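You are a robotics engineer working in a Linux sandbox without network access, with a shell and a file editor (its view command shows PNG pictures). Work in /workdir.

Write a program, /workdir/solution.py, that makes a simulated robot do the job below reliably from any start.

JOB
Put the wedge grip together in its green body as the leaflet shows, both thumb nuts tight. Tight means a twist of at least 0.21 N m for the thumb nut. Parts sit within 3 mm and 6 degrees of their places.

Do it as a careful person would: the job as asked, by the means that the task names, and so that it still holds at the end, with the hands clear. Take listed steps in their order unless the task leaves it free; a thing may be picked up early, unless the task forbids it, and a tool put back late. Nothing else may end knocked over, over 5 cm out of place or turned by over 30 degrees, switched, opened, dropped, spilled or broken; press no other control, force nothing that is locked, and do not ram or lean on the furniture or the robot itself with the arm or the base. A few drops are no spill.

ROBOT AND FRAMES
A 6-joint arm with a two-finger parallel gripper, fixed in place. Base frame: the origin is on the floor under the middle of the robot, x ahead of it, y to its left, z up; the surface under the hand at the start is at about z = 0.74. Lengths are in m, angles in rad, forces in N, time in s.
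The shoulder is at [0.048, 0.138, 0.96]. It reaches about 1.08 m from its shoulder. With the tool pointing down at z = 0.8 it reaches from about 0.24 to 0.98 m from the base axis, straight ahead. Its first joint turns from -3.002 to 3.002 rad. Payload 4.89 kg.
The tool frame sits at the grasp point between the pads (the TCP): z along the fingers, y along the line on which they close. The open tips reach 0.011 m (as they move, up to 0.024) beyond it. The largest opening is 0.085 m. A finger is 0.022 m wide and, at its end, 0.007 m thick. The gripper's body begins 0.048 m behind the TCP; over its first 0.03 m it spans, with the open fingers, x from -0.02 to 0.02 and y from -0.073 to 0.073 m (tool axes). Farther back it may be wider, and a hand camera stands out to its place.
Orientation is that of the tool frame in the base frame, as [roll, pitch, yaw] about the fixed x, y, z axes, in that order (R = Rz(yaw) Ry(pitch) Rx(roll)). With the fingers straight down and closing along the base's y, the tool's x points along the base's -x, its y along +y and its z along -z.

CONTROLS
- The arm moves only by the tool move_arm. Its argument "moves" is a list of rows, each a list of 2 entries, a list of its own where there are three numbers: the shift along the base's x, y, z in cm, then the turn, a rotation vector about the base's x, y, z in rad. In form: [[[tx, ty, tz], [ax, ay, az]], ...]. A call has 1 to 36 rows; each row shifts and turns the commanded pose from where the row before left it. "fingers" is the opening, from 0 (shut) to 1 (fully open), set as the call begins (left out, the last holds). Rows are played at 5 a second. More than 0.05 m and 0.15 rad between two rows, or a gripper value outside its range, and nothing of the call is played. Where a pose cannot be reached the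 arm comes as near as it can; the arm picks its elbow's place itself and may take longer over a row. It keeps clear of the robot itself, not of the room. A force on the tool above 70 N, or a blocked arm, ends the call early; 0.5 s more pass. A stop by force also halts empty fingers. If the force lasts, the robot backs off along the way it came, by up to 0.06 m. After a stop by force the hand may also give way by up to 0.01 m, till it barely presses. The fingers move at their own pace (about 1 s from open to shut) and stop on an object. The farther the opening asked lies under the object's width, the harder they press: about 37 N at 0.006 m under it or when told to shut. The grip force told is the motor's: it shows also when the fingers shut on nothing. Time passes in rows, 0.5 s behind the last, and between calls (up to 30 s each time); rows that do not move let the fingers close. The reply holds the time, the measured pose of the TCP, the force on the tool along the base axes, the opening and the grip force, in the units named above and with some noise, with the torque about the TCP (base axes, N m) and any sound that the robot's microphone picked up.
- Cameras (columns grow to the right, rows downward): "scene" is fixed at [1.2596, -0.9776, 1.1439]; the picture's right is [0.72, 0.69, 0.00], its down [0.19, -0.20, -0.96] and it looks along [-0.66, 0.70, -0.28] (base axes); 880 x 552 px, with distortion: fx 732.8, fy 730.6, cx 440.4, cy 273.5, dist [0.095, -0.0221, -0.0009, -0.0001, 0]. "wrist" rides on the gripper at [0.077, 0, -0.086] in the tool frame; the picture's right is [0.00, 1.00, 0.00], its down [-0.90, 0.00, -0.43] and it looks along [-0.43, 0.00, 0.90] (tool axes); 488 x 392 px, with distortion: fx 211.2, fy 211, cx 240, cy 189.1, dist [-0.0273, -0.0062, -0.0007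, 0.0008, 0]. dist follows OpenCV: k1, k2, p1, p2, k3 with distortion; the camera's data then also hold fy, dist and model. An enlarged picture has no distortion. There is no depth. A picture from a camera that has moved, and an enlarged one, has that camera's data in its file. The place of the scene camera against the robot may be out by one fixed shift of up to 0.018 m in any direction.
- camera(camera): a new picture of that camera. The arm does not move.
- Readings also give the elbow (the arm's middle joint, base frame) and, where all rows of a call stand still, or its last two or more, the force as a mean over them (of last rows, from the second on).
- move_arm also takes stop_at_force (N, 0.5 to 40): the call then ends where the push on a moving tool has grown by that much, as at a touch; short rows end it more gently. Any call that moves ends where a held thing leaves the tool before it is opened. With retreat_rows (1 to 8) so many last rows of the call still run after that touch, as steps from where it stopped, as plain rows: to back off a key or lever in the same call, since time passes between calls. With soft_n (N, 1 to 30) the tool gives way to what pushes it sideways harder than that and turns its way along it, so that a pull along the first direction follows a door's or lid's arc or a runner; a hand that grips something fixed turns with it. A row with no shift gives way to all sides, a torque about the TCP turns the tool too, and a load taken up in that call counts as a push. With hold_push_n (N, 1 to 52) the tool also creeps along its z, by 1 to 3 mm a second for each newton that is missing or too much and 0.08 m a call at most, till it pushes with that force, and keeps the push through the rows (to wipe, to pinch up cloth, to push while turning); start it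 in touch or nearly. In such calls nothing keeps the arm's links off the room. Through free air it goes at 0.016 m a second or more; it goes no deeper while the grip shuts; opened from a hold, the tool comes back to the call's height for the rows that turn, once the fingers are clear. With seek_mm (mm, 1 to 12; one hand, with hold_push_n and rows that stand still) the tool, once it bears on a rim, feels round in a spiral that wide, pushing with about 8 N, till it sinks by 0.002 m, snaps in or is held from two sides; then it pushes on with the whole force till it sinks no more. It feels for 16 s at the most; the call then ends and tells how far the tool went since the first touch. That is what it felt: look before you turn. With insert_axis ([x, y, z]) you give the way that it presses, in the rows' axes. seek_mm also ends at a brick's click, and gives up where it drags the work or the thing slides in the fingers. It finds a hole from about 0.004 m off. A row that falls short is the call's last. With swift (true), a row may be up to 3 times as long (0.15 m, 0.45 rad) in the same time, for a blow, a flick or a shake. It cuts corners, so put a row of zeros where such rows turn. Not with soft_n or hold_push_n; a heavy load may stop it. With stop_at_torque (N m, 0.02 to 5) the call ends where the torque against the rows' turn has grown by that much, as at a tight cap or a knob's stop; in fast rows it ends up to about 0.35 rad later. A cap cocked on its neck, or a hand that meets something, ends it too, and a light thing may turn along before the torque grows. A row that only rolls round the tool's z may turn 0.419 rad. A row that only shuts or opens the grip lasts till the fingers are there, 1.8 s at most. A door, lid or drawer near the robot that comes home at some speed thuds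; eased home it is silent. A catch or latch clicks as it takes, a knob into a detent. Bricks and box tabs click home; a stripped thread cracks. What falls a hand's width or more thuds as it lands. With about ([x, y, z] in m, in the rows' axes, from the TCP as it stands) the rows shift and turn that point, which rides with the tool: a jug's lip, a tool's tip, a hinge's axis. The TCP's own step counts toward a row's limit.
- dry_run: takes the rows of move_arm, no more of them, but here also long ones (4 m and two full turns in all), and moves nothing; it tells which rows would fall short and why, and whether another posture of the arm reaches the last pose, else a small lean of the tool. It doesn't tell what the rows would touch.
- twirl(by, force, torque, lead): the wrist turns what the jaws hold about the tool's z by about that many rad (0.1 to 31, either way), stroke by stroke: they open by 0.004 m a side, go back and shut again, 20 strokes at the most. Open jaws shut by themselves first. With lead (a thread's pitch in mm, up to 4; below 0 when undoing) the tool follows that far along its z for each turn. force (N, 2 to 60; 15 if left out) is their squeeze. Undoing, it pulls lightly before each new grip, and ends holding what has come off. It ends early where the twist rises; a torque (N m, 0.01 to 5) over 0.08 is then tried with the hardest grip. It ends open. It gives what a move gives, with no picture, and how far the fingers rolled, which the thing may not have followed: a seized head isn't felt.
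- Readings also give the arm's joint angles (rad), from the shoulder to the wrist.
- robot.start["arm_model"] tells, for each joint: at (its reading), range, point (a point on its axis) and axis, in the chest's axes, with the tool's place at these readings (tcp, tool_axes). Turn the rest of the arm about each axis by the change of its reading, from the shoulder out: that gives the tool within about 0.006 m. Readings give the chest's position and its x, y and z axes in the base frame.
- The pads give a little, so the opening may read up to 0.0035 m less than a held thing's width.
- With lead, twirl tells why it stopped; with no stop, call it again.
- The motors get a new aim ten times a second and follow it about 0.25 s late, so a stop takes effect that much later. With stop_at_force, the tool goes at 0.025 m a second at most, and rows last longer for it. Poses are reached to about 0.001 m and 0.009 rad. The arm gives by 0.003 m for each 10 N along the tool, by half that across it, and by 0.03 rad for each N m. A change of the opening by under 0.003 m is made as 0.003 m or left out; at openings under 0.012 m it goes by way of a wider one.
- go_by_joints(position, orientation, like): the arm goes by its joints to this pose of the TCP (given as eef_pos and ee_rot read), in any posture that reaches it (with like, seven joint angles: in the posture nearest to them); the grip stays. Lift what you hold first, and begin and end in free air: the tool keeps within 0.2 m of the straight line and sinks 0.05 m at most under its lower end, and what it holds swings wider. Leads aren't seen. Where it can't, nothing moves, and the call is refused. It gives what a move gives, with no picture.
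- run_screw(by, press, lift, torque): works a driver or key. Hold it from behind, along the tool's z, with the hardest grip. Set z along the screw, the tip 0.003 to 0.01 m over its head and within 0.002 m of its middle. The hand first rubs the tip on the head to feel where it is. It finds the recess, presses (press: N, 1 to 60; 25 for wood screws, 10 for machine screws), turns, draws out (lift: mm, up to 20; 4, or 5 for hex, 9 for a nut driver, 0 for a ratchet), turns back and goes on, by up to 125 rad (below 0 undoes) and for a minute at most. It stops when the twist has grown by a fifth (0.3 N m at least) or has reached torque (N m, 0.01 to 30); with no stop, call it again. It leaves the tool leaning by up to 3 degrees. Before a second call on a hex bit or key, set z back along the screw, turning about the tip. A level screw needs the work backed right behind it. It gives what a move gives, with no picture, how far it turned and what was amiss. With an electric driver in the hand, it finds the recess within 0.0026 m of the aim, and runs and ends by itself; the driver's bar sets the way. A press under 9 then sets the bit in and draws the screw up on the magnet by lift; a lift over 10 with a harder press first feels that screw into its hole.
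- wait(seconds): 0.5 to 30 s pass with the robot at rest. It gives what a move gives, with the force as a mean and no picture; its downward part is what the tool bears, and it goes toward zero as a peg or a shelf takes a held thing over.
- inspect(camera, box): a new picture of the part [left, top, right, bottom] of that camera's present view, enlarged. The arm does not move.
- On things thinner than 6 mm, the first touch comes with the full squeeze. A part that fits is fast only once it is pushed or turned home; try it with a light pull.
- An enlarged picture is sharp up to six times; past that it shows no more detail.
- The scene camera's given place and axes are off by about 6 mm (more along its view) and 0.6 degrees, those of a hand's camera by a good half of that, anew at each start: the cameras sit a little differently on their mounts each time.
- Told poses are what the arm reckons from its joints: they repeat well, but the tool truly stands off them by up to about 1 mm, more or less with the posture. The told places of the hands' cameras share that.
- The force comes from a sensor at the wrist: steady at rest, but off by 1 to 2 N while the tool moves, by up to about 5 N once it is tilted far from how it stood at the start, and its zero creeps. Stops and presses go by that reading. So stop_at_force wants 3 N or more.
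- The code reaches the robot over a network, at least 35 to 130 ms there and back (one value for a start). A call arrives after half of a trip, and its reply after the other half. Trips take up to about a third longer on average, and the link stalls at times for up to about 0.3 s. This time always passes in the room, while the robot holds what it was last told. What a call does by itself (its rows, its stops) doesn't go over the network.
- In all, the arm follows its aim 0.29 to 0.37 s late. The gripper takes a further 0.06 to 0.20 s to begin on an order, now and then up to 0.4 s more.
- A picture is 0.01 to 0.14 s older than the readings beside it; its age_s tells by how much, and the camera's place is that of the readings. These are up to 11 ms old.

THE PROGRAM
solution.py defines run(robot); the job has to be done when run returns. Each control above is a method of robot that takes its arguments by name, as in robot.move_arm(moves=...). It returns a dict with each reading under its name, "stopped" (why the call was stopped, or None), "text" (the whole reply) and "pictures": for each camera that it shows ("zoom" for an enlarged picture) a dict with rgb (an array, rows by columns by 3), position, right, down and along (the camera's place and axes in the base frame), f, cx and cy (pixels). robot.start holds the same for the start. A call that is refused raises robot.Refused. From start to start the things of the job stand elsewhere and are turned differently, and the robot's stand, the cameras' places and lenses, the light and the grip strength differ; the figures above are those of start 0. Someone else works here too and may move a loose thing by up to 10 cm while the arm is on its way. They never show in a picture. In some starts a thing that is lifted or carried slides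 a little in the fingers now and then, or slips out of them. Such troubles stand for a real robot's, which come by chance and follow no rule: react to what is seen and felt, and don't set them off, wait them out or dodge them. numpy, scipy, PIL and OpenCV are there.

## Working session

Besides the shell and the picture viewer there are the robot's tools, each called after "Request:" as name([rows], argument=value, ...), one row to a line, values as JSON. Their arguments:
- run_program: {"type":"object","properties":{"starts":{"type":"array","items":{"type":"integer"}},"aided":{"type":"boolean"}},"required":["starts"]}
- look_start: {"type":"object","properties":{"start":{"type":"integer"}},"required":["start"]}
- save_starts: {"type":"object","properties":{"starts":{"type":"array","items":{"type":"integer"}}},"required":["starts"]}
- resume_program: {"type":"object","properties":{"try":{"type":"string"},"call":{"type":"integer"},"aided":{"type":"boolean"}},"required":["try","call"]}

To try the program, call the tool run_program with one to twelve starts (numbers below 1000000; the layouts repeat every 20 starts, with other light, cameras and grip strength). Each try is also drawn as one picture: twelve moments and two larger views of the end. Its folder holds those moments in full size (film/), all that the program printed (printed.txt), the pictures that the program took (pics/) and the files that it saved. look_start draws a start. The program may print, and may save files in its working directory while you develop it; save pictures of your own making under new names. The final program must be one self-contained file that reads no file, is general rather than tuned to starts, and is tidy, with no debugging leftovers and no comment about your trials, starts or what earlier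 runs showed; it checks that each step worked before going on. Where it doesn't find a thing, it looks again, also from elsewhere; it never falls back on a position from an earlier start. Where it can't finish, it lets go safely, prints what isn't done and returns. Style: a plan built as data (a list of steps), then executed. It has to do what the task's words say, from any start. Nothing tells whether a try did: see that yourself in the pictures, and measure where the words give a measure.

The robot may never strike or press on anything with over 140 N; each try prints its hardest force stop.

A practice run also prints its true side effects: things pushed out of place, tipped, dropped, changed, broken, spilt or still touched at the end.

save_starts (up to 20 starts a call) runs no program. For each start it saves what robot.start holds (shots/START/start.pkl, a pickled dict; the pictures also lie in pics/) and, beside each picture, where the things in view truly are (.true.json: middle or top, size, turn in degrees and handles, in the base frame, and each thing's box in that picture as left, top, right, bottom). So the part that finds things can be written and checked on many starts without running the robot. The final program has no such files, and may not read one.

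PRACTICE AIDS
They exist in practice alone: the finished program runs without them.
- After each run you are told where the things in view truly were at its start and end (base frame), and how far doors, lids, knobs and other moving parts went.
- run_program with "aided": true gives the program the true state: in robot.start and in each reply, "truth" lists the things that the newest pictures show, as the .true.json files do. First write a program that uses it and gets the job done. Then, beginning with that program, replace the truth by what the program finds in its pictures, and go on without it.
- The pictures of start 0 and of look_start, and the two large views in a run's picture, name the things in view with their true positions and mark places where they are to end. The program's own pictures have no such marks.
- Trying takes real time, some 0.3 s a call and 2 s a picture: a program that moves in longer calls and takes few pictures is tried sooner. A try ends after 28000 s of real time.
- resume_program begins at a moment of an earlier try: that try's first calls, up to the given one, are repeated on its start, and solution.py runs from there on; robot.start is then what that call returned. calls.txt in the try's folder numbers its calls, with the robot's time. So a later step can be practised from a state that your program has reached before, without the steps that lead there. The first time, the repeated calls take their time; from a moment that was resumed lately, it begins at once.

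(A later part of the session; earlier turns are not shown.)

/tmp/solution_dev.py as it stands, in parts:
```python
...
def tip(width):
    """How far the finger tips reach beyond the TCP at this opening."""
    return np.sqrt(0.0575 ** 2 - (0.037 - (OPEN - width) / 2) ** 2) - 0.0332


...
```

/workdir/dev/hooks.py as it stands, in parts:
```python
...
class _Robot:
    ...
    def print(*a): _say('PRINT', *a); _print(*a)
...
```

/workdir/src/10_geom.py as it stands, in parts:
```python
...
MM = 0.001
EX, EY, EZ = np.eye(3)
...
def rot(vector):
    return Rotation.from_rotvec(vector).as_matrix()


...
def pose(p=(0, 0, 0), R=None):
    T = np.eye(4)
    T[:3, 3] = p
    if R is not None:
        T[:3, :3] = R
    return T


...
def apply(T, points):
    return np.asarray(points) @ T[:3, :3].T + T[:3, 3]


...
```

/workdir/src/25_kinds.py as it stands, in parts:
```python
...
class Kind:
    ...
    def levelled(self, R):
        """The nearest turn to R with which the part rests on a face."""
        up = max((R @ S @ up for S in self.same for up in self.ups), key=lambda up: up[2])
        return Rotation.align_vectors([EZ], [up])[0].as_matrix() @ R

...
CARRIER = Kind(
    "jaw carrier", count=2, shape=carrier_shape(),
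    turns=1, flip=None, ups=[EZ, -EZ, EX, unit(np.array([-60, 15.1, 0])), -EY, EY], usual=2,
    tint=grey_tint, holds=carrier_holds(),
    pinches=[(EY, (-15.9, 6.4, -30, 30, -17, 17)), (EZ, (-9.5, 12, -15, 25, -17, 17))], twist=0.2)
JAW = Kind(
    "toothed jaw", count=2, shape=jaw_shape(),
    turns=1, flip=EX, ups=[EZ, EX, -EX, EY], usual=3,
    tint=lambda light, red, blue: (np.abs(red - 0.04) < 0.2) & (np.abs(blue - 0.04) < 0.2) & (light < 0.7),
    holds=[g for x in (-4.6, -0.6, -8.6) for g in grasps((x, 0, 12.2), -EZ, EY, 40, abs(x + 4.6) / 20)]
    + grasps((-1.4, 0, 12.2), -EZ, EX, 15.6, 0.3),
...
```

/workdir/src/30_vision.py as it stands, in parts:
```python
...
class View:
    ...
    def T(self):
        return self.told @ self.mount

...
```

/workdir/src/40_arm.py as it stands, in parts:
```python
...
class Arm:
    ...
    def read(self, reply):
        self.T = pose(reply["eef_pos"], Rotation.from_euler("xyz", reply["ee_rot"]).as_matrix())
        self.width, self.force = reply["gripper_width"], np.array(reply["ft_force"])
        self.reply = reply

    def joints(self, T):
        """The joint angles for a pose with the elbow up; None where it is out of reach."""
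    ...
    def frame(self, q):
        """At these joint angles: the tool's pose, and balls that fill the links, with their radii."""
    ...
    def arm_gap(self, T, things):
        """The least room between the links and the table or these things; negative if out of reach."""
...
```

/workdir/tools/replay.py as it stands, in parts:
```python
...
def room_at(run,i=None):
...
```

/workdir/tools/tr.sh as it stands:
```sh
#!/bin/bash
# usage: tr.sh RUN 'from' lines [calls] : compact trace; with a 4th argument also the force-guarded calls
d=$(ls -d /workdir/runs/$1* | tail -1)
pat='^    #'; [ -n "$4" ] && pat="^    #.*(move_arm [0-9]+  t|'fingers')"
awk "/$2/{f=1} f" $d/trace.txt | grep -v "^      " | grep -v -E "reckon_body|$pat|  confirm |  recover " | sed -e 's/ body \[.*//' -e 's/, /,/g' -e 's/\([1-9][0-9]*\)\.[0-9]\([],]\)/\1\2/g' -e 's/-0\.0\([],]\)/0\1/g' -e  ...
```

Request:
run_program(starts=[3100,3102,3106,3108,3110,3111,3115,3119,3116,3117,3103,3105])

```text
start 3100: the program ran to its end; ended at 1055 s after 397 calls; force stops 0; side effects: none; picture: runs/041_start3100/film.png
truly, at the start (base frame, m): pusher block middle [0.538, -0.658, 0.757], turned 17.0 degrees; jaw carrier middle [0.589, -0.563, 0.765], turned -88.0 degrees; toothed jaw middle [0.765, -0.528, 0.759], turned 28.0 degrees; jaw carrier middle [0.49, -0.193, 0.757], turned -106.0 degrees; toothed jaw middle [0.411, -0.489, 0.759], turned 159.0 degrees; guide pin middle [0.5, -0.055, 0.773], turned 90.0 degrees; keeper plate middle [0.672, -0.045, 0.76], turned -90.0 degrees; guide pin middle [0.5, 0.005, 0.773], turned 90.0 degrees; keeper plate middle [0.598, -0.045, 0.76], turned 90.0 degrees; thumb nut middle [0.66, 0.065, 0.758], turned 90.0 degrees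; thumb nut middle [0.596, 0.082, 0.758], turned 50.0 degrees; wedge grip leaflet middle [0.339, -0.206, 0.873], turned 92.0 degrees; jaw board middle [0.599, -0.505, 0.744], turned 92.0 degrees; grip body middle [0.599, -0.25, 0.774], turned 90.0 degrees
truly, at the end (base frame, m): pusher block middle [0.569, -0.25, 0.773], turned -90.0 degrees; jaw carrier middle [0.61, -0.285, 0.773], turned -90.0 degrees; toothed jaw middle [0.61, -0.265, 0.779], turned -90.0 degrees; jaw carrier middle [0.61, -0.215, 0.773], turned 90.0 degrees; toothed jaw middle [0.61, -0.236, 0.779], turned 90.0 degrees; guide pin middle [0.61, -0.282, 0.781], turned 29.0 degrees; keeper plate middle [0.61, -0.308, 0.793], turned -90.0 degrees; guide pin middle [0.61, -0.218, 0.781], turned 13.0 degrees; keeper plate middle [0.61, -0.191, 0.793], turned 90.0 degrees; thumb nut middle [0.61, -0.172, 0.806], turned -10.0 degrees; thumb nut middle [0.61, -0.328, 0.806], turned -73.0 degrees; grip body middle [0.6, -0.25, 0.774], turned 90.0 degrees; wedge grip leaflet middle [0.34, -0.207, 0.873], turned 91.0 degrees; jaw board middle [0.599, -0.505, 0.744], turned 92.0 degrees; pin board middle [0.59, 0.005, 0.754], turned 90.0 degrees
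pusher block: the pusher block has left the fingers
the wedge grip is together

start 3102: the program ran to its end; ended at 1060 s after 401 calls; force stops 0; side effects: none; picture: runs/041_start3102/film.png
truly, at the start (base frame, m): pusher block middle [0.517, -0.286, 0.75], turned -176.0 degrees; jaw carrier middle [0.578, -0.463, 0.765], turned -90.0 degrees; toothed jaw middle [0.402, -0.391, 0.759], turned 98.0 degrees; jaw carrier middle [0.675, -0.388, 0.765], turned -74.0 degrees; toothed jaw middle [0.612, -0.576, 0.759], turned 103.0 degrees; guide pin middle [0.5, 0.045, 0.773], turned 90.0 degrees; keeper plate middle [0.672, 0.055, 0.76], turned -90.0 degrees; guide pin middle [0.5, 0.105, 0.773], turned 90.0 degrees; keeper plate middle [0.598, 0.055, 0.76], turned 90.0 degrees; thumb nut middle [0.645, 0.177, 0.758], turned -102.0 degrees; thumb nut middle [0.564, 0.181, 0.758], turned 103.0 degrees; grip body middle [0.599, -0.15, 0.774], turned 90.0 degrees; pin board middle [0.59, 0.105, 0.754], turned 90.0 degrees; wedge grip leaflet middle [0.331, -0.121, 0.873], turned 92.0 degrees
truly, at the end (base frame, m): pusher block middle [0.569, -0.15, 0.773], turned -90.0 degrees; jaw carrier middle [0.61, -0.185, 0.773], turned -90.0 degrees; toothed jaw middle [0.61, -0.164, 0.779], turned -91.0 degrees; jaw carrier middle [0.61, -0.116, 0.773], turned 90.0 degrees; toothed jaw middle [0.61, -0.136, 0.779], turned 90.0 degrees; guide pin middle [0.61, -0.119, 0.781], turned 11.0 degrees; keeper plate middle [0.61, -0.209, 0.793], turned -90.0 degrees; guide pin middle [0.61, -0.182, 0.781], turned -1.0 degrees; keeper plate middle [0.61, -0.091, 0.793], turned 90.0 degrees; thumb nut middle [0.61, -0.072, 0.806], turned 145.0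 degrees; thumb nut middle [0.61, -0.228, 0.806], turned 145.0 degrees; grip body middle [0.599, -0.15, 0.774], turned 90.0 degrees; wedge grip leaflet middle [0.337, -0.121, 0.873], turned 91.0 degrees; jaw board middle [0.59, -0.405, 0.744], turned 90.0 degrees; pin board middle [0.59, 0.105, 0.754], turned 90.0 degrees
left thumb nut: the fingers shut to 0.000 m on the thumb nut
left thumb nut: the thumb nut was not where it had been seen
the wedge grip is together

start 3106: the program ran to its end; ended at 974 s after 364 calls; force stops 0; side effects: none; picture: runs/041_start3106/film.png
truly, at the start (base frame, m): pusher block middle [0.347, -0.551, 0.757], turned 85.0 degrees; jaw carrier middle [0.574, -0.577, 0.765], turned -92.0 degrees; toothed jaw middle [0.533, -0.467, 0.767], turned 154.0 degrees; jaw carrier middle [0.731, -0.51, 0.762], turned -17.0 degrees; toothed jaw middle [0.745, -0.636, 0.759], turned 134.0 degrees; guide pin middle [0.5, -0.055, 0.773], turned 90.0 degrees; keeper plate middle [0.672, -0.045, 0.76], turned -90.0 degrees; guide pin middle [0.5, 0.005, 0.773], turned 90.0 degrees; keeper plate middle [0.598, -0.045, 0.76], turned 90.0 degrees; thumb nut middle [0.66, 0.065, 0.758], turned 90.0 degrees; thumb nut middle [0.611, 0.065, 0.758], turned -147.0 degrees; wedge grip leaflet middle [0.345, -0.27, 0.873], turned 89.0 degrees; grip body middle [0.599, -0.25, 0.774], turned 90.0 degrees; jaw board middle [0.588, -0.519, 0.744], turned 88.0 degrees; pin board middle [0.59, 0.005, 0.754], turned 90.0 degrees
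truly, at the end (base frame, m): pusher block middle [0.569, -0.25, 0.773], turned 90.0 degrees; jaw carrier middle [0.61, -0.285, 0.773], turned -90.0 degrees; toothed jaw middle [0.609, -0.235, 0.779], turned 90.0 degrees; jaw carrier middle [0.61, -0.215, 0.773], turned 90.0 degrees; toothed jaw middle [0.61, -0.265, 0.779], turned -90.0 degrees; guide pin middle [0.61, -0.282, 0.781], turned 12.0 degrees; keeper plate middle [0.61, -0.309, 0.793], turned -90.0 degrees; guide pin middle [0.61, -0.218, 0.781], turned -165.0 degrees; keeper plate middle [0.61, -0.191, 0.793], turned 90.0 degrees; thumb nut middle [0.61, -0.328, 0.806], turned -4.0 degrees; thumb nut middle [0.61, -0.172, 0.806], turned 101.0 degrees; grip body middle [0.599, -0.25, 0.774], turned 90.0 degrees; wedge grip leaflet middle [0.345, -0.27, 0.873], turned 89.0 degrees; jaw board middle [0.588, -0.519, 0.744], turned 88.0 degrees; pin board middle [0.59, 0.005, 0.754], turned 90.0 degrees
the wedge grip is together

start 3108: the program ran to its end; ended at 1086 s after 409 calls; force stops 0; side effects: none; picture: runs/041_start3108/film.png
truly, at the start (base frame, m): pusher block middle [0.667, -0.586, 0.762], turned 115.0 degrees; jaw carrier middle [0.578, -0.513, 0.765], turned -90.0 degrees; toothed jaw middle [0.573, -0.33, 0.748], turned -97.0 degrees; jaw carrier middle [0.505, -0.635, 0.757], turned -111.0 degrees; toothed jaw middle [0.445, -0.365, 0.748], turned 111.0 degrees; guide pin middle [0.5, -0.005, 0.773], turned 90.0 degrees; keeper plate middle [0.672, 0.005, 0.76], turned -90.0 degrees; guide pin middle [0.5, 0.055, 0.773], turned 90.0 degrees; keeper plate middle [0.598, 0.005, 0.76], turned 90.0 degrees; thumb nut middle [0.644, 0.123, 0.758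], turned -163.0 degrees; thumb nut middle [0.57, 0.115, 0.758], turned 90.0 degrees; grip body middle [0.599, -0.2, 0.774], turned 90.0 degrees; wedge grip leaflet middle [0.328, -0.196, 0.873], turned 89.0 degrees; pin board middle [0.59, 0.055, 0.754], turned 90.0 degrees; blue t-shirt middle [0.539, 0.284, 0.79], its own corners (two of the hem, then the upper outer ends) [[0.497, 0.188, 0.746], [0.515, 0.218, 0.745], [0.579, 0.187, 0.774], [0.565, 0.189, 0.748]], the middle of its top edge [0.56, 0.34, 0.825], 12% lying open
truly, at the end (base frame, m): pusher block middle [0.569, -0.199, 0.773], turned 90.0 degrees; jaw carrier middle [0.61, -0.235, 0.773], turned -90.0 degrees; toothed jaw middle [0.611, -0.215, 0.779], turned -90.0 degrees; jaw carrier middle [0.61, -0.165, 0.773], turned 90.0 degrees; toothed jaw middle [0.61, -0.186, 0.779], turned 90.0 degrees; guide pin middle [0.61, -0.169, 0.781], turned 15.0 degrees; keeper plate middle [0.61, -0.259, 0.793], turned -90.0 degrees; guide pin middle [0.61, -0.232, 0.781], turned 16.0 degrees; keeper plate middle [0.61, -0.141, 0.793], turned 90.0 degrees; thumb nut middle [0.61, -0.278, 0.806], turned -175.0 degrees; thumb nut middle [0.61, -0.122, 0.806], turned -10.0 degrees; grip body middle [0.6, -0.2, 0.774], turned 90.0 degrees; wedge grip leaflet middle [0.331, -0.197, 0.873], turned 88.0 degrees; pin board middle [0.59, 0.055, 0.754], turned 90.0 degrees; jaw board middle [0.59, -0.455, 0.744], turned 90.0 degrees
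left toothed jaw: the toothed jaw has left the fingers
the wedge grip is together

start 3110: the program ran to its end; ended at 1452 s after 542 calls; force stops 0; side effects: none; picture: runs/041_start3110/film.png
truly, at the start (base frame, m): pusher block middle [0.679, 0.152, 0.75], turned 39.0 degrees; jaw carrier middle [0.842, 0.046, 0.765], turned -45.0 degrees; toothed jaw middle [0.892, 0.207, 0.765], turned 140.0 degrees; jaw carrier middle [0.918, -0.021, 0.757], turned -6.0 degrees; toothed jaw middle [0.961, 0.187, 0.759], turned -130.0 degrees; guide pin middle [0.428, 0.35, 0.773], turned 135.0 degrees; keeper plate middle [0.542, 0.479, 0.76], turned -45.0 degrees; guide pin middle [0.385, 0.393, 0.773], turned 135.0 degrees; keeper plate middle [0.49, 0.426, 0.76], turned 135.0 degrees; thumb nut middle [0.421, 0.527, 0.758], turned -72.0 degrees; thumb nut middle [0.392, 0.484, 0.758], turned 135.0 degrees; pin board middle [0.449, 0.456, 0.754], turned 135.0 degrees; wedge grip leaflet middle [0.444, 0.114, 0.873], turned 134.0 degrees; grip body middle [0.636, 0.283, 0.774], turned 135.0 degrees; blue t-shirt middle [0.251, 0.582, 0.79], its own corners (two of the hem, then the upper outer ends) [[0.289, 0.484, 0.746], [0.28, 0.518, 0.745], [0.347, 0.542, 0.774], [0.337, 0.533, 0.748]], the middle of its top edge [0.226, 0.636, 0.825], 12% lying open; laundry tub middle [0.252, 0.589, 0.78], turned 135.0 degrees
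truly, at the end (base frame, m): pusher block middle [0.614, 0.261, 0.773], turned 135.0 degrees; jaw carrier middle [0.669, 0.266, 0.773], turned -45.0 degrees; toothed jaw middle [0.654, 0.28, 0.779], turned -45.0 degrees; jaw carrier middle [0.619, 0.315, 0.773], turned 135.0 degrees; toothed jaw middle [0.633, 0.301, 0.779], turned 135.0 degrees; guide pin middle [0.667, 0.268, 0.781], turned 62.0 degrees; keeper plate middle [0.685, 0.248, 0.793], turned -45.0 degrees; guide pin middle [0.621, 0.313, 0.781], turned 56.0 degrees; keeper plate middle [0.602, 0.332, 0.793], turned 135.0 degrees; thumb nut middle [0.699, 0.235, 0.806], turned -60.0 degrees; thumb nut middle [0.588, 0.345, 0.806], turned 32.0 degrees; grip body middle [0.636, 0.283, 0.774], turned 135.0 degrees; wedge grip leaflet middle [0.444, 0.114, 0.873], turned 134.0 degrees; jaw board middle [0.81, 0.096, 0.744], turned 135.0 degrees; pin board middle [0.449, 0.456, 0.754], turned 135.0 degrees
pusher block: the arm was stopped on its way (stopped in row 7: the held thing left the tool; the commanded pose is now the measured one)
right toothed jaw: the toothed jaw has left the fingers
left toothed jaw: the arm was stopped on its way (stopped in row 10: the held thing left the tool; the commanded pose is now the measured one)
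the wedge grip is together

start 3111: the program ran to its end; ended at 1351 s after 1100 calls; force stops 0; side effects: none; picture: runs/041_start3111/film.png
truly, at the start (base frame, m): pusher block middle [0.792, 0.15, 0.765], turned 147.0 degrees; jaw carrier middle [0.889, 0.192, 0.765], turned -33.0 degrees; toothed jaw middle [1.009, 0.316, 0.748], turned 60.0 degrees; jaw carrier middle [0.74, 0.061, 0.757], turned 63.0 degrees; toothed jaw middle [0.725, 0.26, 0.748], turned -5.0 degrees; guide pin middle [0.428, 0.492, 0.773], turned 135.0 degrees; keeper plate middle [0.542, 0.62, 0.76], turned -45.0 degrees; guide pin middle [0.385, 0.534, 0.773], turned 135.0 degrees; keeper plate middle [0.49, 0.568, 0.76], turned 135.0 degrees; thumb nut middle [0.471, 0.663, 0.758], turned 65.0 degrees; thumb nut middle [0.392, 0.626, 0.758], turned 135.0 degrees; wedge grip leaflet middle [0.432, 0.265, 0.873], turned 131.0 degrees
truly, at the end (base frame, m): pusher block middle [0.614, 0.403, 0.773], turned 135.0 degrees; jaw carrier middle [0.667, 0.407, 0.773], turned -45.0 degrees; toothed jaw middle [1.05, 0.277, 0.748], turned -37.0 degrees; jaw carrier middle [0.619, 0.456, 0.773], turned 135.0 degrees; toothed jaw middle [0.633, 0.441, 0.779], turned 135.0 degrees; guide pin middle [0.428, 0.492, 0.773], turned 135.0 degrees; keeper plate middle [0.542, 0.62, 0.76], turned -45.0 degrees; keeper plate middle [0.49, 0.568, 0.76], turned 135.0 degrees; thumb nut middle [0.471, 0.663, 0.758], turned 65.0 degrees; thumb nut middle [0.392, 0.626, 0.758], turned 135.0 degrees; jaw board middle [0.847, 0.234, 0.744], turned 147.0 degrees; yellow duster middle [1.048, 0.08, 0.756], its own corners [[1.031, 0.1, 0.74], [0.959, 0.08, 0.757], [1.05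, -0.005, 0.711], [1.117, 0.121, 0.741]], 24% lying open; folded blue t-shirt middle [0.97, 0.244, 0.609], turned 136.0 degrees; folded blue t-shirt middle [0.962, 0.243, 0.59], turned 134.0 degrees; grip body middle [0.636, 0.424, 0.774], turned 135.0 degrees
right toothed jaw: the toothed jaw has left the fingers
left toothed jaw: there is no room to take a toothed jaw
left toothed jaw: there is no room to take a toothed jaw
left toothed jaw: there is no room to take a toothed jaw
left toothed jaw: there is no room to take a toothed jaw
left toothed jaw: there is no room to take a toothed jaw
left toothed jaw: there is no room to take a toothed jaw
left toothed jaw: there is no room to take a toothed jaw
left toothed jaw: there is no room to take a toothed jaw
left toothed jaw: there is no room to take a toothed jaw
left toothed jaw: there is no room to take a toothed jaw
left toothed jaw: there is no room to take a toothed jaw
left toothed jaw: there is no room to take a toothed jaw
stopped: call cap
Traceback (most recent call last):
  File "solution.py", line 2279, in run
    try: _run(_Robot(robot))
         ~~~~^^^^^^^^^^^^^^^
  File "solution.py", line 2169, in run
    fitter.stand_clear()
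    ~~~~~~~~~~~~~~~~~~^^
  File "solution.py", line 2136, in stand_clear
    self.back_off(shifted(self.arm.aim, 0.08 * EZ), 12)
    ~~~~~~~~~~~~~^^^^^^^^^^^^^^^^^^^^^^^^^^^^^^^^^^^^^^
  File "solution.py", line 1779, in back_off
    arm.follow(poses, stop_at_force=force)
    ~~~~~~~~~~^^^^^^^^^^^^^^^^^^^^^^^^^^^^
  File "solution.py", line 889, in follow
    self.read(self.robot.move_arm(moves=rows[first:first + 36], **options))
              ~~~~~~~~~~~~~~~~~~~^^^^^^^^^^^^^^^^^^^^^^^^^^^^^^^^^^^^^^^^^
  File "solution.py", line 2186, in call
    if s.n > CAP: raise RuntimeError('call cap')
                  ^^^^^^^^^^^^^^^^^^^^^^^^^^^^^^
RuntimeError: call cap

start 3115: the program ran to its end; ended at 939 s after 347 calls; force stops 0; side effects: none; picture: runs/041_start3115/film.png
truly, at the start (base frame, m): pusher block middle [0.916, 0.009, 0.757], turned 85.0 degrees; jaw carrier middle [0.925, 0.126, 0.765], turned -48.0 degrees; toothed jaw middle [0.924, 0.261, 0.767], turned 166.0 degrees; jaw carrier middle [1.0, 0.204, 0.765], turned -108.0 degrees; toothed jaw middle [0.78, -0.037, 0.759], turned -4.0 degrees; guide pin middle [0.478, 0.415, 0.773], turned 129.0 degrees; keeper plate middle [0.606, 0.531, 0.76], turned -51.0 degrees; guide pin middle [0.441, 0.461, 0.773], turned 129.0 degrees; keeper plate middle [0.548, 0.484, 0.76], turned 129.0 degrees; thumb nut middle [0.487, 0.588, 0.758], turned -137.0 degrees; thumb nut middle [0.457, 0.552, 0.758], turned 129.0 degrees; blue t-shirt middle [0.322, 0.652, 0.79], its own corners (two of the hem, then the upper outer ends) [[0.36, 0.555, 0.746], [0.351, 0.589, 0.745], [0.418, 0.612, 0.774], [0.408, 0.604, 0.748]], the middle of its top edge [0.297, 0.707, 0.825], 12% lying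 open; laundry tub middle [0.323, 0.66, 0.78], turned 135.0 degrees
truly, at the end (base frame, m): pusher block middle [0.685, 0.332, 0.773], turned 135.0 degrees; jaw carrier middle [0.739, 0.336, 0.773], turned -45.0 degrees; toothed jaw middle [0.725, 0.35, 0.779], turned -45.0 degrees; jaw carrier middle [0.69, 0.385, 0.773], turned 135.0 degrees; toothed jaw middle [0.704, 0.371, 0.779], turned 135.0 degrees; guide pin middle [0.738, 0.338, 0.781], turned 53.0 degrees; keeper plate middle [0.756, 0.318, 0.793], turned -45.0 degrees; guide pin middle [0.692, 0.383, 0.781], turned 40.0 degrees; keeper plate middle [0.673, 0.403, 0.793], turned 135.0 degrees; thumb nut middle [0.769, 0.305, 0.806], turned 96.0 degrees; thumb nut middle [0.659, 0.416, 0.806], turned 51.0 degrees; grip body middle [0.707, 0.353, 0.774], turned 135.0 degrees; wedge grip leaflet middle [0.512, 0.171, 0.873], turned 134.0 degrees; pin board middle [0.51, 0.518, 0.754], turned 129.0 degrees; jaw board middle [0.895, 0.177, 0.744], turned 132.0 degrees
right thumb nut: the thumb nut was not where it had been seen
the wedge grip is together

start 3119: the program ran to its end; ended at 1290 s after 514 calls; force stops 0; side effects: none; picture: runs/041_start3119/film.png
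truly, at the start (base frame, m): pusher block middle [0.387, -0.499, 0.757], turned 121.0 degrees; jaw carrier middle [0.597, -0.485, 0.765], turned -111.0 degrees; toothed jaw middle [0.467, -0.245, 0.759], turned 165.0 degrees; jaw carrier middle [0.748, -0.536, 0.762], turned -144.0 degrees; toothed jaw middle [0.711, -0.459, 0.767], turned 144.0 degrees; guide pin middle [0.507, 0.052, 0.773], turned 87.0 degrees; keeper plate middle [0.68, 0.052, 0.76], turned -93.0 degrees; guide pin middle [0.511, 0.112, 0.773], turned 87.0 degrees; keeper plate middle [0.606, 0.056, 0.76], turned 87.0 degrees; thumb nut middle [0.644, 0.16, 0.758], turned -172.0 degrees; thumb nut middle [0.584, 0.168, 0.758], turned 87.0 degrees; wedge grip leaflet middle [0.334, -0.191, 0.873], turned 90.0 degrees; grip body middle [0.599, -0.15, 0.774], turned 90.0 degrees; pin board middle [0.601, 0.107, 0.754], turned 87.0 degrees
truly, at the end (base frame, m): pusher block middle [0.569, -0.15, 0.773], turned 90.0 degrees; jaw carrier middle [0.61, -0.185, 0.773], turned -90.0 degrees; toothed jaw middle [0.611, -0.165, 0.779], turned -90.0 degrees; jaw carrier middle [0.61, -0.116, 0.773], turned 90.0 degrees; toothed jaw middle [0.61, -0.136, 0.779], turned 90.0 degrees; guide pin middle [0.61, -0.119, 0.781], turned 8.0 degrees; keeper plate middle [0.61, -0.209, 0.793], turned -90.0 degrees; guide pin middle [0.61, -0.183, 0.781], turned -3.0 degrees; keeper plate middle [0.61, -0.091, 0.793], turned 90.0 degrees; thumb nut middle [0.61, -0.228, 0.806], turned 164.0 degrees; thumb nut middle [0.61, -0.072, 0.806], turned -35.0 degrees; grip body middle [0.6, -0.15, 0.774], turned 90.0 degrees; wedge grip leaflet middle [0.337, -0.192, 0.873], turned 90.0 degrees; pin board middle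 [0.601, 0.106, 0.754], turned 86.0 degrees; jaw board middle [0.628, -0.435, 0.744], turned 69.0 degrees
right jaw carrier: the jaw carrier has left the fingers
right jaw carrier: the arm was stopped on its way (stopped in row 15: the held thing left the tool; the commanded pose is now the measured one)
right toothed jaw: the toothed jaw has left the fingers
left keeper plate: the keeper plate was not where it had been seen
right thumb nut: the arm was stopped on its way (stopped in row 7: the held thing left the tool; the commanded pose is now the measured one)
the wedge grip is together

start 3116: the program ran to its end; ended at 934 s after 361 calls; force stops 0; side effects: none; picture: runs/041_start3116/film.png
truly, at the start (base frame, m): pusher block middle [0.688, 0.2, 0.757], turned 127.0 degrees; jaw carrier middle [0.927, 0.113, 0.765], turned -41.0 degrees; toothed jaw middle [1.002, 0.027, 0.759], turned -72.0 degrees; jaw carrier middle [1.03, 0.157, 0.763], turned -139.0 degrees; toothed jaw middle [0.895, 0.027, 0.767], turned -126.0 degrees; guide pin middle [0.517, 0.44, 0.773], turned 135.0 degrees; keeper plate middle [0.632, 0.568, 0.76], turned -45.0 degrees; guide pin middle [0.475, 0.482, 0.773], turned 135.0 degrees; keeper plate middle [0.58, 0.516, 0.76], turned 135.0 degrees; thumb nut middle [0.541, 0.65, 0.758], turned 171.0 degrees; thumb nut middle [0.492, 0.608, 0.758], turned -23.0 degrees; wedge grip leaflet middle [0.517, 0.158, 0.873], turned 136.0 degrees
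truly, at the end (base frame, m): pusher block middle [0.685, 0.332, 0.773], turned 135.0 degrees; jaw carrier middle [0.739, 0.336, 0.773], turned -45.0 degrees; toothed jaw middle [0.725, 0.35, 0.779], turned -45.0 degrees; jaw carrier middle [0.69, 0.385, 0.773], turned 135.0 degrees; toothed jaw middle [0.705, 0.371, 0.779], turned 135.0 degrees; guide pin middle [0.692, 0.383, 0.781], turned 60.0 degrees; keeper plate middle [0.756, 0.319, 0.793], turned -45.0 degrees; guide pin middle [0.737, 0.338, 0.781], turned 51.0 degrees; keeper plate middle [0.673, 0.403, 0.793], turned 135.0 degrees; thumb nut middle [0.659, 0.416, 0.806], turned 143.0 degrees; thumb nut middle [0.769, 0.306, 0.806], turned -144.0 degrees; grip body middle [0.707, 0.353, 0.774], turned 135.0 degrees; wedge grip leaflet middle [0.518, 0.159, 0.873], turned 136.0 degrees; pin board middle [0.539, 0.546, 0.754], turned 135.0 degrees; jaw board middle [0.891, 0.16, 0.744], turned 139.0 degrees
pusher block: the pusher block was not where it had been seen
the wedge grip is together

start 3117: the program ran to its end; ended at 905 s after 335 calls; force stops 0; side effects: none; picture: runs/041_start3117/film.png
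truly, at the start (base frame, m): pusher block middle [0.704, 0.114, 0.763], turned -174.0 degrees; jaw carrier middle [0.808, 0.191, 0.765], turned -36.0 degrees; toothed jaw middle [0.85, 0.116, 0.748], turned 92.0 degrees; jaw carrier middle [0.856, 0.249, 0.765], turned 60.0 degrees; toothed jaw middle [0.641, 0.241, 0.765], turned -121.0 degrees; guide pin middle [0.357, 0.492, 0.773], turned 135.0 degrees; keeper plate middle [0.471, 0.62, 0.76], turned -45.0 degrees; guide pin middle [0.315, 0.534, 0.773], turned 135.0 degrees; keeper plate middle [0.419, 0.568, 0.76], turned 135.0 degrees; thumb nut middle [0.385, 0.69, 0.758], turned 135.0 degrees; thumb nut middle [0.322, 0.626, 0.758], turned 135.0 degrees; pin board middle [0.378, 0.598, 0.754], turned 135.0 degrees; wedge grip leaflet middle [0.39, 0.24, 0.873], turned 135.0 degrees; grip body middle [0.565, 0.424, 0.774], turned 135.0 degrees; blue t-shirt middle [0.18, 0.723, 0.79], its own corners (two of the hem, then the upper outer ends) [[0.219, 0.626, 0.746], [0.21, 0.659, 0.745], [0.277, 0.683, 0.774], [0.266, 0.675, 0.748]], the middle of its top edge [0.155, 0.777, 0.825], 12% lying open; laundry tub middle [0.182, 0.73, 0.78], turned 135.0 degrees
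truly, at the end (base frame, m): pusher block middle [0.544, 0.402, 0.773], turned 135.0 degrees; jaw carrier middle [0.597, 0.407, 0.773], turned -45.0 degrees; toothed jaw middle [0.583, 0.421, 0.779], turned -45.0 degrees; jaw carrier middle [0.548, 0.456, 0.773], turned 135.0 degrees; toothed jaw middle [0.563, 0.441, 0.779], turned 134.0 degrees; guide pin middle [0.551, 0.454, 0.781], turned 43.0 degrees; keeper plate middle [0.531, 0.473, 0.793], turned 135.0 degrees; guide pin middle [0.595, 0.409, 0.781], turned 45.0 degrees; keeper plate middle [0.615, 0.39, 0.793], turned -45.0 degrees; thumb nut middle [0.628, 0.376, 0.806], turned 10.0 degrees; thumb nut middle [0.518, 0.487, 0.806], turned 61.0 degrees; grip body middle [0.565, 0.424, 0.774], turned 135.0 degrees; wedge grip leaflet middle [0.39, 0.24, 0.873], turned 135.0 degrees; pin board middle [0.378, 0.598, 0.754], turned 135.0 degrees; jaw board middle [0.768, 0.234, 0.744], turned 144.0 degrees
the wedge grip is together

start 3103: the program ran to its end; ended at 935 s after 357 calls; force stops 0; side effects: none; picture: runs/041_start3103/film.png
truly, at the start (base frame, m): pusher block middle [0.688, 0.196, 0.765], turned 124.0 degrees; jaw carrier middle [0.786, 0.118, 0.765], turned -56.0 degrees; toothed jaw middle [0.576, 0.206, 0.759], turned -139.0 degrees; jaw carrier middle [0.942, 0.172, 0.759], turned 47.0 degrees; toothed jaw middle [0.798, 0.223, 0.767], turned -75.0 degrees; guide pin middle [0.357, 0.421, 0.773], turned 135.0 degrees; keeper plate middle [0.471, 0.55, 0.76], turned -45.0 degrees; guide pin middle [0.315, 0.463, 0.773], turned 135.0 degrees; keeper plate middle [0.419, 0.497, 0.76], turned 135.0 degrees; thumb nut middle [0.394, 0.605, 0.758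], turned 116.0 degrees; thumb nut middle [0.329, 0.567, 0.758], turned 91.0 degrees; wedge grip leaflet middle [0.371, 0.171, 0.873], turned 134.0 degrees; pin board middle [0.378, 0.527, 0.754], turned 135.0 degrees; grip body middle [0.565, 0.353, 0.774], turned 135.0 degrees; blue t-shirt middle [0.18, 0.652, 0.79], its own corners (two of the hem, then the upper outer ends) [[0.219, 0.555, 0.746], [0.21, 0.589, 0.745], [0.277, 0.612, 0.774], [0.266, 0.604, 0.748]], the middle of its top edge [0.155, 0.707, 0.825], 12% lying open; laundry tub middle [0.182, 0.66, 0.78], turned 135.0 degrees
truly, at the end (base frame, m): pusher block middle [0.544, 0.332, 0.773], turned 135.0 degrees; jaw carrier middle [0.597, 0.336, 0.773], turned -45.0 degrees; toothed jaw middle [0.583, 0.351, 0.779], turned -45.0 degrees; jaw carrier middle [0.548, 0.385, 0.773], turned 135.0 degrees; toothed jaw middle [0.562, 0.371, 0.779], turned 135.0 degrees; guide pin middle [0.596, 0.339, 0.781], turned 46.0 degrees; keeper plate middle [0.614, 0.32, 0.793], turned -45.0 degrees; guide pin middle [0.55, 0.383, 0.781], turned 46.0 degrees; keeper plate middle [0.531, 0.402, 0.793], turned 135.0 degrees; thumb nut middle [0.518, 0.416, 0.806], turned 62.0 degrees; thumb nut middle [0.628, 0.306, 0.806], turned 34.0 degrees; grip body middle [0.565, 0.353, 0.774], turned 135.0 degrees; wedge grip leaflet middle [0.371, 0.171, 0.873], turned 134.0 degrees; pin board middle [0.378, 0.527, 0.754], turned 135.0 degrees; jaw board middle [0.764, 0.173, 0.744], turned 124.0 degrees
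left thumb nut: the fingers shut to 0.000 m on the thumb nut
left thumb nut: the thumb nut was not where it had been seen
the wedge grip is together

start 3105: the program ran to its end; ended at 2388 s after 1100 calls; force stops 0; side effects: none; picture: runs/041_start3105/film.png
truly, at the start (base frame, m): pusher block middle [0.86, 0.3, 0.765], turned -149.0 degrees; jaw carrier middle [0.842, 0.188, 0.765], turned -45.0 degrees; toothed jaw middle [1.024, 0.297, 0.759], turned 165.0 degrees; jaw carrier middle [0.936, 0.381, 0.757], turned 113.0 degrees; toothed jaw middle [0.702, 0.101, 0.759], turned -135.0 degrees; guide pin middle [0.428, 0.492, 0.773], turned 135.0 degrees; keeper plate middle [0.542, 0.62, 0.76], turned -45.0 degrees; guide pin middle [0.385, 0.534, 0.773], turned 135.0 degrees; keeper plate middle [0.49, 0.568, 0.76], turned 135.0 degrees; thumb nut middle [0.416, 0.675, 0.758], turned 60.0 degrees; thumb nut middle [0.392, 0.626, 0.758], turned 135.0 degrees; wedge grip leaflet middle [0.469, 0.229, 0.873], turned 133.0 degrees; jaw board middle [0.81, 0.237, 0.744], turned 135.0 degrees; grip body middle [0.636, 0.424, 0.774], turned 135.0 degrees
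truly, at the end (base frame, m): pusher block middle [0.614, 0.402, 0.773], turned 135.0 degrees; jaw carrier middle [0.619, 0.456, 0.773], turned 135.0 degrees; toothed jaw middle [1.024, 0.297, 0.759], turned 165.0 degrees; jaw carrier middle [0.992, 0.447, 0.757], turned 134.0 degrees; toothed jaw middle [0.702, 0.101, 0.759], turned -135.0 degrees; guide pin middle [0.428, 0.492, 0.773], turned 135.0 degrees; keeper plate middle [0.542, 0.62, 0.76], turned -45.0 degrees; guide pin middle [0.385, 0.534, 0.773], turned 135.0 degrees; keeper plate middle [0.49, 0.568, 0.76], turned 135.0 degrees; thumb nut middle [0.392, 0.626, 0.758], turned 135.0 degrees; jaw board middle [0.81, 0.237, 0.744], turned 135.0 degrees; grip body middle [0.636, 0.424, 0.774], turned 135.0 degrees; yellow duster middle [1.048, 0.08, 0.756], its own corners [[1.031, 0.1, 0.74], [0.959, 0.08, 0.757], [1.05, -0.005, 0.711], [1.117, 0.121, 0.741]], 24% lying open
right jaw carrier: the fingers shut to 0.000 m on the jaw carrier
right jaw carrier: the jaw carrier was not where it had been seen
left jaw carrier: there is no room to take a jaw carrier
left jaw carrier: there is no room to take a jaw carrier
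left jaw carrier: there is no room to take a jaw carrier
left jaw carrier: there is no room to take a jaw carrier
left jaw carrier: there is no room to take a jaw carrier
left jaw carrier: there is no room to take a jaw carrier
left jaw carrier: there is no room to take a jaw carrier
left jaw carrier: there is no room to take a jaw carrier
left jaw carrier: there is no room to take a jaw carrier
left jaw carrier: there is no room to take a jaw carrier
left jaw carrier: there is no room to take a jaw carrier
left jaw carrier: there is no room to take a jaw carrier
stopped: call cap
Traceback (most recent call last):
  File "solution.py", line 2279, in run
    try: _run(_Robot(robot))
         ~~~~^^^^^^^^^^^^^^^
  File "solution.py", line 2169, in run
    fitter.stand_clear()
    ~~~~~~~~~~~~~~~~~~^^
  File "solution.py", line 2136, in stand_clear
    self.back_off(shifted(self.arm.aim, 0.08 * EZ), 12)
    ~~~~~~~~~~~~~^^^^^^^^^^^^^^^^^^^^^^^^^^^^^^^^^^^^^^
  File "solution.py", line 1779, in back_off
    arm.follow(poses, stop_at_force=force)
    ~~~~~~~~~~^^^^^^^^^^^^^^^^^^^^^^^^^^^^
  File "solution.py", line 889, in follow
    self.read(self.robot.move_arm(moves=rows[first:first + 36], **options))
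              ~~~~~~~~~~~~~~~~~~~^^^^^^^^^^^^^^^^^^^^^^^^^^^^^^^^^^^^^^^^^
  File "solution.py", line 2186, in call
    if s.n > CAP: raise RuntimeError('call cap')
                  ^^^^^^^^^^^^^^^^^^^^^^^^^^^^^^
RuntimeError: call cap
```

```bash
cd /workdir; W=150 tools/tr.sh 041_start3111 'STEP right toothed jaw' 32 | grep -v -E "HOME"; echo; W=150 tools/tr.sh 041_start3105 'STEP right jaw carrier' 14 | grep -v -E "HOME";  W=150 tools/tr.sh 041_start3105 'STEP left jaw carrier' 12 | grep -v -E "HOME"
```

```text
STEP right toothed jaw # 108
  choose [4.1s #110] None
  choose [7.1s #110] cost 0.61 seats False w 40 open 54 rel 54 pick [723,260,771][-176,0.2,-94] end [670,573,771][180,0.0,175]
  examine [0.1s #112] True toothed jaw [725,259,746][-115,90,-30] views [58] [0.76] 
  examine [0.1s #115] True toothed jaw [724,261,746][-35,90,50] views [58,59] [0.31,0.84] 
  reach_round [0.7s #117] cost 0.61 seats False w 40 open 54 rel 54 pick [724,261,771][-180,0.0,-93] end [670,573,771][180,0.0,175]
  look_at_grip [0.5s #122] grip [0.2,0.3,25][107,-89,-109] views [60,61] [0.8,0.45] 
  set_down [0.8s #126] 
  choose [1.6s #126] None
  choose [3.3s #126] cost 2.09 seats False w 40 open 45 rel 54 pick [663,573,766][179,-44,-4] end [682,559,767][180,45,-49]
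  examine [0.1s #128] True toothed jaw [671,572,746][45,90,40] views [62] [0.92] 
  examine [0.1s #131] True toothed jaw [670,572,746][1,90,-4] views [62,63] [0.48,0.9] 
  choose [3.1s #131] cost 2.46 seats False w 40 open 54 rel 54 pick [661,573,766][180,30,174] end [683,558,768][180,-60,130]
  examine [0.1s #134] True toothed jaw [671,573,746][131,90,125] views [62,63,64] [0.74,0.35,0.92] 
  reach_round [4.3s #136] cost 2.46 seats False w 40 open 54 rel 54 pick [662,574,766][180,30,173] end [683,558,768][180,-60,130]
PRINT right toothed jaw: the toothed jaw has left the fingers
  search [4.6s #153] pics 75
  choose [1.5s #155] None
  choose [3.4s #155] cost 2.32 seats False w 40 open 45 rel 54 pick [661,575,766][-180,-45,-6] end [684,558,769][180,45,-49]
  examine [0.1s #157] True toothed jaw [671,574,746][-147,90,-153] views [76] [0.9] 
  examine [0.1s #160] True toothed jaw [671,573,746][-1,90,-7] views [76,77] [0.44,0.84] 
  reach_round [0.8s #162] cost 2.32 seats False w 40 open 45 rel 54 pick [661,574,767][180,-45,-6] end [684,558,769][180,45,-49]
  look_at_grip [0.4s #167] grip [-6,-0.1,21][0.3,-62,180] views [78,79] [0.85,0.6] 
  set_down [0.8s #171] 
  choose [1.6s #171] None
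  choose [0.3s #171] cost 0.47 seats True w 40 open 54 rel 48 pick [669,577,794][-179,17,130] end [635,440,814][-179,-0.1,134]
  examine [0.4s #173] True toothed jaw [670,574,759][0.0,0.0,130] views [80] [0.86] 
  examine [0.1s #175] True toothed jaw [672,573,759][0,0,130] views [80,81] [0.38,0.83] 

STEP right jaw carrier # 60
  choose [4.3s #60] cost 1.14 seats False w 43 open 57 rel 57 pick [915,369,775][180,27,-134] end [655,556,775][180,27,-117]
  examine [0.1s #62] True jaw carrier [937,377,756][0.0,0,112] views [36] [0.75] 
  examine [0.1s #65] True jaw carrier [937,378,756][0,0.0,113] views [36,37] [0.43,0.9] 
  reach_round [0.6s #67] cost 1.14 seats False w 43 open 57 rel 57 pick [916,370,775][-180,27,-134] end [655,556,775][180,27,-117]
PRINT right jaw carrier: the fingers shut to 0.000 m on the jaw carrier
  choose [1.3s #70] cost 1.23 seats False w 43 open 57 rel 57 pick [916,370,775][180,-27,45] end [655,556,775][180,-27,62]
  examine [21.7s #72] False jaw carrier [937,378,756][0,0.0,113] views [38] [0.01] 
  search [22.5s #84] pics 49
  reach_round TROUBLE the jaw carrier was not where it had been seen
PRINT right jaw carrier: the jaw carrier was not where it had been seen
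  choose [1.7s #84] None
  examine [0.1s #86] True jaw carrier [995,444,756][0,0,133] views [49] [0.73] 
  choose [1.8s #86] None
STEP left jaw carrier # 173
  search [19.9s #187] pics 87
  choose [1.6s #187] None
  examine [0.1s #189] True jaw carrier [994,443,756][0,-0.1,133] views [87] [0.85] 
  choose [1.7s #189] None
  search [14.8s #201] pics 98
  choose [1.6s #201] None
  examine [0.1s #203] True jaw carrier [994,443,756][0,0,133] views [98] [0.85] 
  choose [1.5s #203] None
  search [14.5s #215] pics 109
  choose [1.6s #215] None
```

View /workdir/runs/041_start3105/film.png

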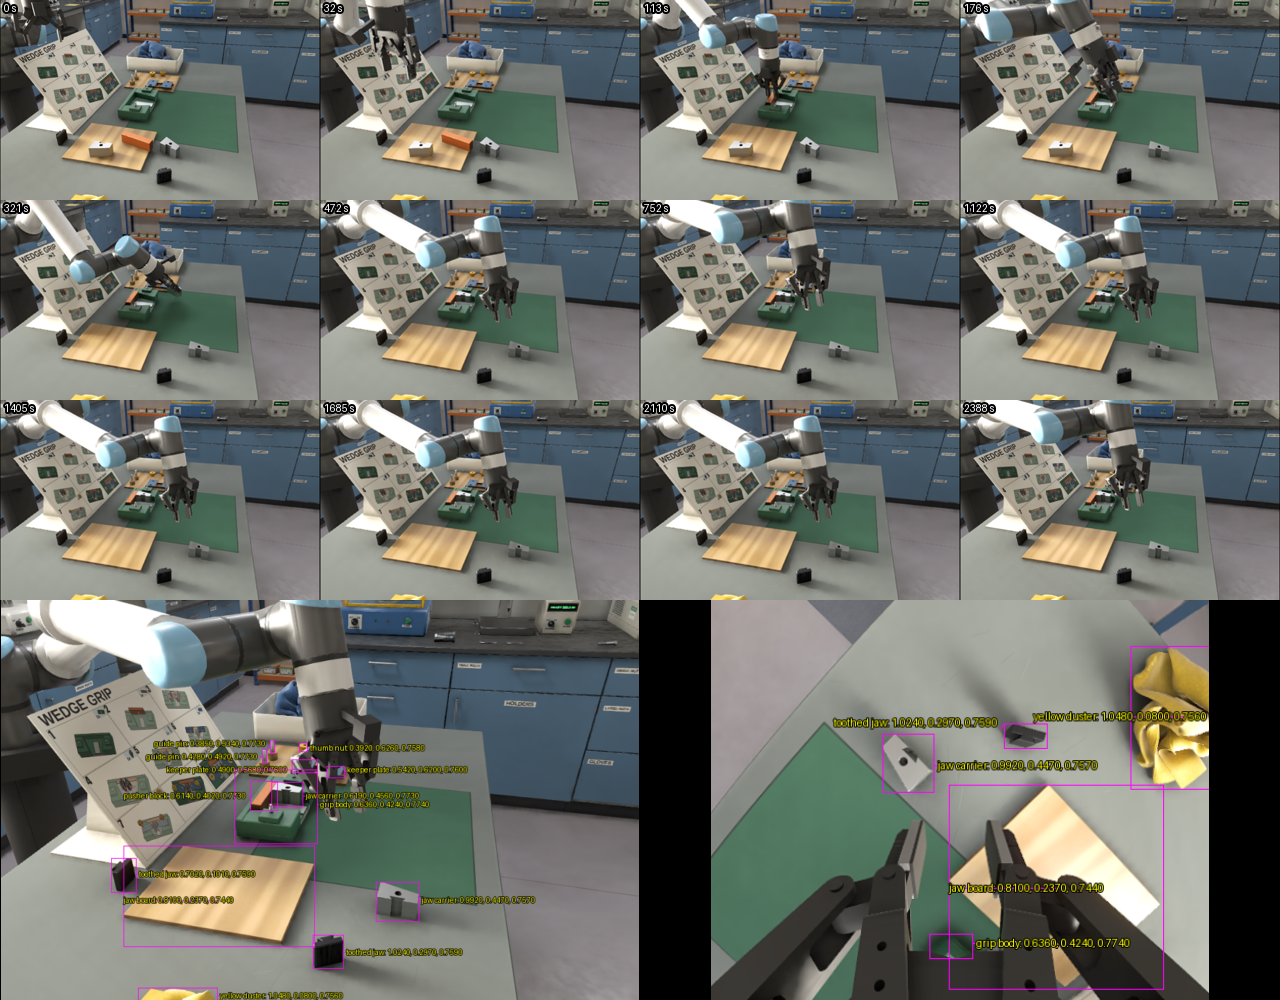

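```bash
cd /workdir && W=170 tools/tr.sh 041_start3111 'STEP left toothed jaw' 34 c | grep -v -E "HOME"; echo; W=170 tools/tr.sh 034_start131 'STEP left toothed jaw' 22 c | grep -v -E "HOME"
```

```text
STEP left toothed jaw # 193
  choose [1.5s #195] None
  examine [0.1s #197] True toothed jaw [1010,316,746][-74,90,-17] views [91] [0.9] 
    #200 move_arm 8 {5} t 389.7 [993,313,777] F [0.0,-1,-0.1] w 0.0 29.2 
    #202 move_arm 14 {15} t 394.2 [953,343,772] F [0.3,-1,-0.3] w 0.0 29.1 
  search [3.0s #216] pics 102
  draw_out [3.0s #216] 
  choose [1.0s #216] None
  examine [0.1s #218] True toothed jaw [1051,278,746][-14,90,41] views [102] [0.89] 
  choose [1.0s #218] None
  search [3.0s #230] pics 113
  choose [1.1s #230] None
  examine [0.1s #232] True toothed jaw [1050,278,746][31,90,87] views [113] [0.89] 
  choose [1.1s #232] None
  search [3.2s #244] pics 124
  choose [1.0s #244] None
  examine [0.1s #246] True toothed jaw [1050,278,746][59,90,115] views [124] [0.92] 
  choose [1.1s #246] None
  search [2.8s #258] pics 135
  choose [1.2s #258] None
  examine [0.1s #260] True toothed jaw [1050,278,746][36,90,92] views [135] [0.9] 
  choose [1.0s #260] None
PRINT left toothed jaw: there is no room to take a toothed jaw
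  search [3.0s #274] pics 147
  choose [1.0s #274] None
  examine [0.1s #276] True toothed jaw [1051,278,746][49,90,105] views [147] [0.92] 
  choose [0.9s #276] None
  search [2.6s #288] pics 158
  choose [0.9s #288] None
  examine [0.1s #290] True toothed jaw [1051,278,746][41,90,97] views [158] [0.9] 

STEP left toothed jaw # 183
  choose [1.2s #183] None
  examine [0.0s #185] True toothed jaw [1008,315,746][-178,90,-122] views [81] [0.87] 
    #188 move_arm 8 {5} t 358.4 [992,311,780] F [0.5,-3,-2] w 0.0 21.6  8: touch
    #190 move_arm 14 {15} t 363.0 [954,339,780] F [2,-5,6] w 0.0 16.3 
  search [2.5s #204] pics 92
  draw_out [2.6s #204] 
  choose [1.7s #204] cost 1.63 seats False w 40 open 54 rel 54 pick [959,331,766][180,45,-124] end [711,527,774][180,-45,127]
  examine [0.1s #206] True toothed jaw [968,344,746][29,90,85] views [92] [0.9] 
  examine [0.1s #209] True toothed jaw [968,343,746][116,90,171] views [92,93] [0.53,0.79] 
    #211 move_arm 16 {6} t 390.4 [959,330,767] F [0.1,-3,-2] w 0.054 0.1 
  reach_round [0.3s #211] cost 1.63 seats False w 40 open 54 rel 54 pick [959,330,766][180,45,-124] end [711,527,774][180,-45,127]
    #213 move_arm 12 {18} t 396.0 [959,330,806] F [0.5,-3,-5] w 0.04 25.8 
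  look_at_grip [0.4s #216] grip [3,0.3,27][-0.9,-44,0.1] views [94,95] [0.73,0.87] 
    #218 move_arm 11 {4} t 406.7 [712,527,776] F [0.9,1,0.5] w 0.04 25.4  7: touch
    #220 move_arm 15 {12} t 411.9 [736,496,815] F [0.2,2,-0.5] w 0.0536 0.0 
  set_down [0.6s #220] 
  choose [0.2s #220] cost 0.45 seats True w 40 open 54 rel 48 pick [702,540,794][-179,0.2,-52] end [651,422,813][180,0.0,135]
  examine [0.1s #222] True toothed jaw [699,544,759][180,0.0,127] views [96] [0.86] 
  examine [0.1s #224] True toothed jaw [699,544,759][180,0,127] views [96,97] [0.73,0.86] 
    #226 move_arm 16 {6} t 427.1 [702,540,793] F [-0.7,0.1,-0.8] w 0.0536 0.1 
  reach_round [0.6s #226] cost 0.45 seats True w 40 open 54 rel 48 pick [702,540,793][-180,0.0,-52] end [651,422,813][180,0.0,135]
```

```bash
cd /workdir && export OMP_NUM_THREADS=1 && cat > /tmp/p4.py <<'E'
exec(open('/workdir/tools/replay.py').read())
for run,i,kind in (('041_start3111',102,JAW),('041_start3105',87,CARRIER)):
    L,room,i=room_at(run,i); arm=room.arm
    part=max([p for p in room.parts if p.kind is kind and p.seat is None],key=lambda p:np.linalg.norm(p.middle[:2]))
    things=room.things(part)
    print(run,part.middle,'rfoot',np.linalg.norm((part.middle-arm.foot)[:2]),'foot',arm.foot,'leaf top',room.leaflet.frame[:,2].max(), 'ranges',arm.ranges[:,1])
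    heights = part.shape.corners @ part.kind.levelled(part.T[:3, :3])[2]
    top = apply(part.T, part.shape.corners[heights > heights.max() - 0.1 * MM])
    heading=np.arctan2(*(part.middle - arm.foot)[1::-1])
    corner=top[np.linalg.norm((top-arm.foot)[:,:2],axis=1).argmin()]
    for share in (0,0.45,0.7,0.9):
        best=[]
        for swing,tilt in itertools.product(np.arange(-1.2,1.21,0.1),np.arange(0.3,1.1,0.05)):
          for side in (1,):
            R = rot((heading + swing) * EZ) @ rot((np.pi - tilt) * EY) @ np.diag((side, side, 1))
            tool = pose(top.mean(0) + share * (corner - top.mean(0)) - R @ (side * 0.011, 0, tip(0)), R)
            q=arm.joints(tool)
            best.append((round(arm.arm_gap(tool,things)*1e3,1),round(swing,1),round(tilt,2),None if q is None else q.round(2).tolist()))
        print(share,round(np.linalg.norm((top.mean(0) + share * (corner - top.mean(0))-arm.foot)[:2]),4),max(best,key=lambda b:b[0]))
E
python /tmp/p4.py
```

```text
041_start3111 [1.0512 0.2783 0.7475] rfoot 1.0297040770089472 foot [ 0.0598 -0.0001  0.9599] leaf top 1.004187349089145 ranges [2.9071 1.8948 2.8023 4.7048 2.9071 2.9943]
0 1.0297 (np.float64(-36.3), np.float64(0.1), np.float64(0.8), [0.09, 1.35, 0.68, 2.81, 1.37, -0.2])
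0.45 1.0175 (np.float64(-20.5), np.float64(0.1), np.float64(0.75), [0.1, 1.31, 0.73, 2.77, 1.38, -0.21])
0.7 1.0108 (np.float64(-12.5), np.float64(0.1), np.float64(0.75), [0.1, 1.29, 0.78, 2.8, 1.38, -0.21])
0.9 1.0054 (np.float64(-6.4), np.float64(0.1), np.float64(0.75), [0.09, 1.27, 0.81, 2.82, 1.38, -0.21])Traceback (most recent call last):
  File "/tmp/p4.py", line 3, in <module>
    L,room,i=room_at(run,i); arm=room.arm
             ~~~~~~~^^^^^^^
  File "<string>", line 9, in room_at
  File "<string>", line 7, in start_of
FileNotFoundError: [Errno 2] No such file or directory: '/workdir/shots/5/start.pkl'
```

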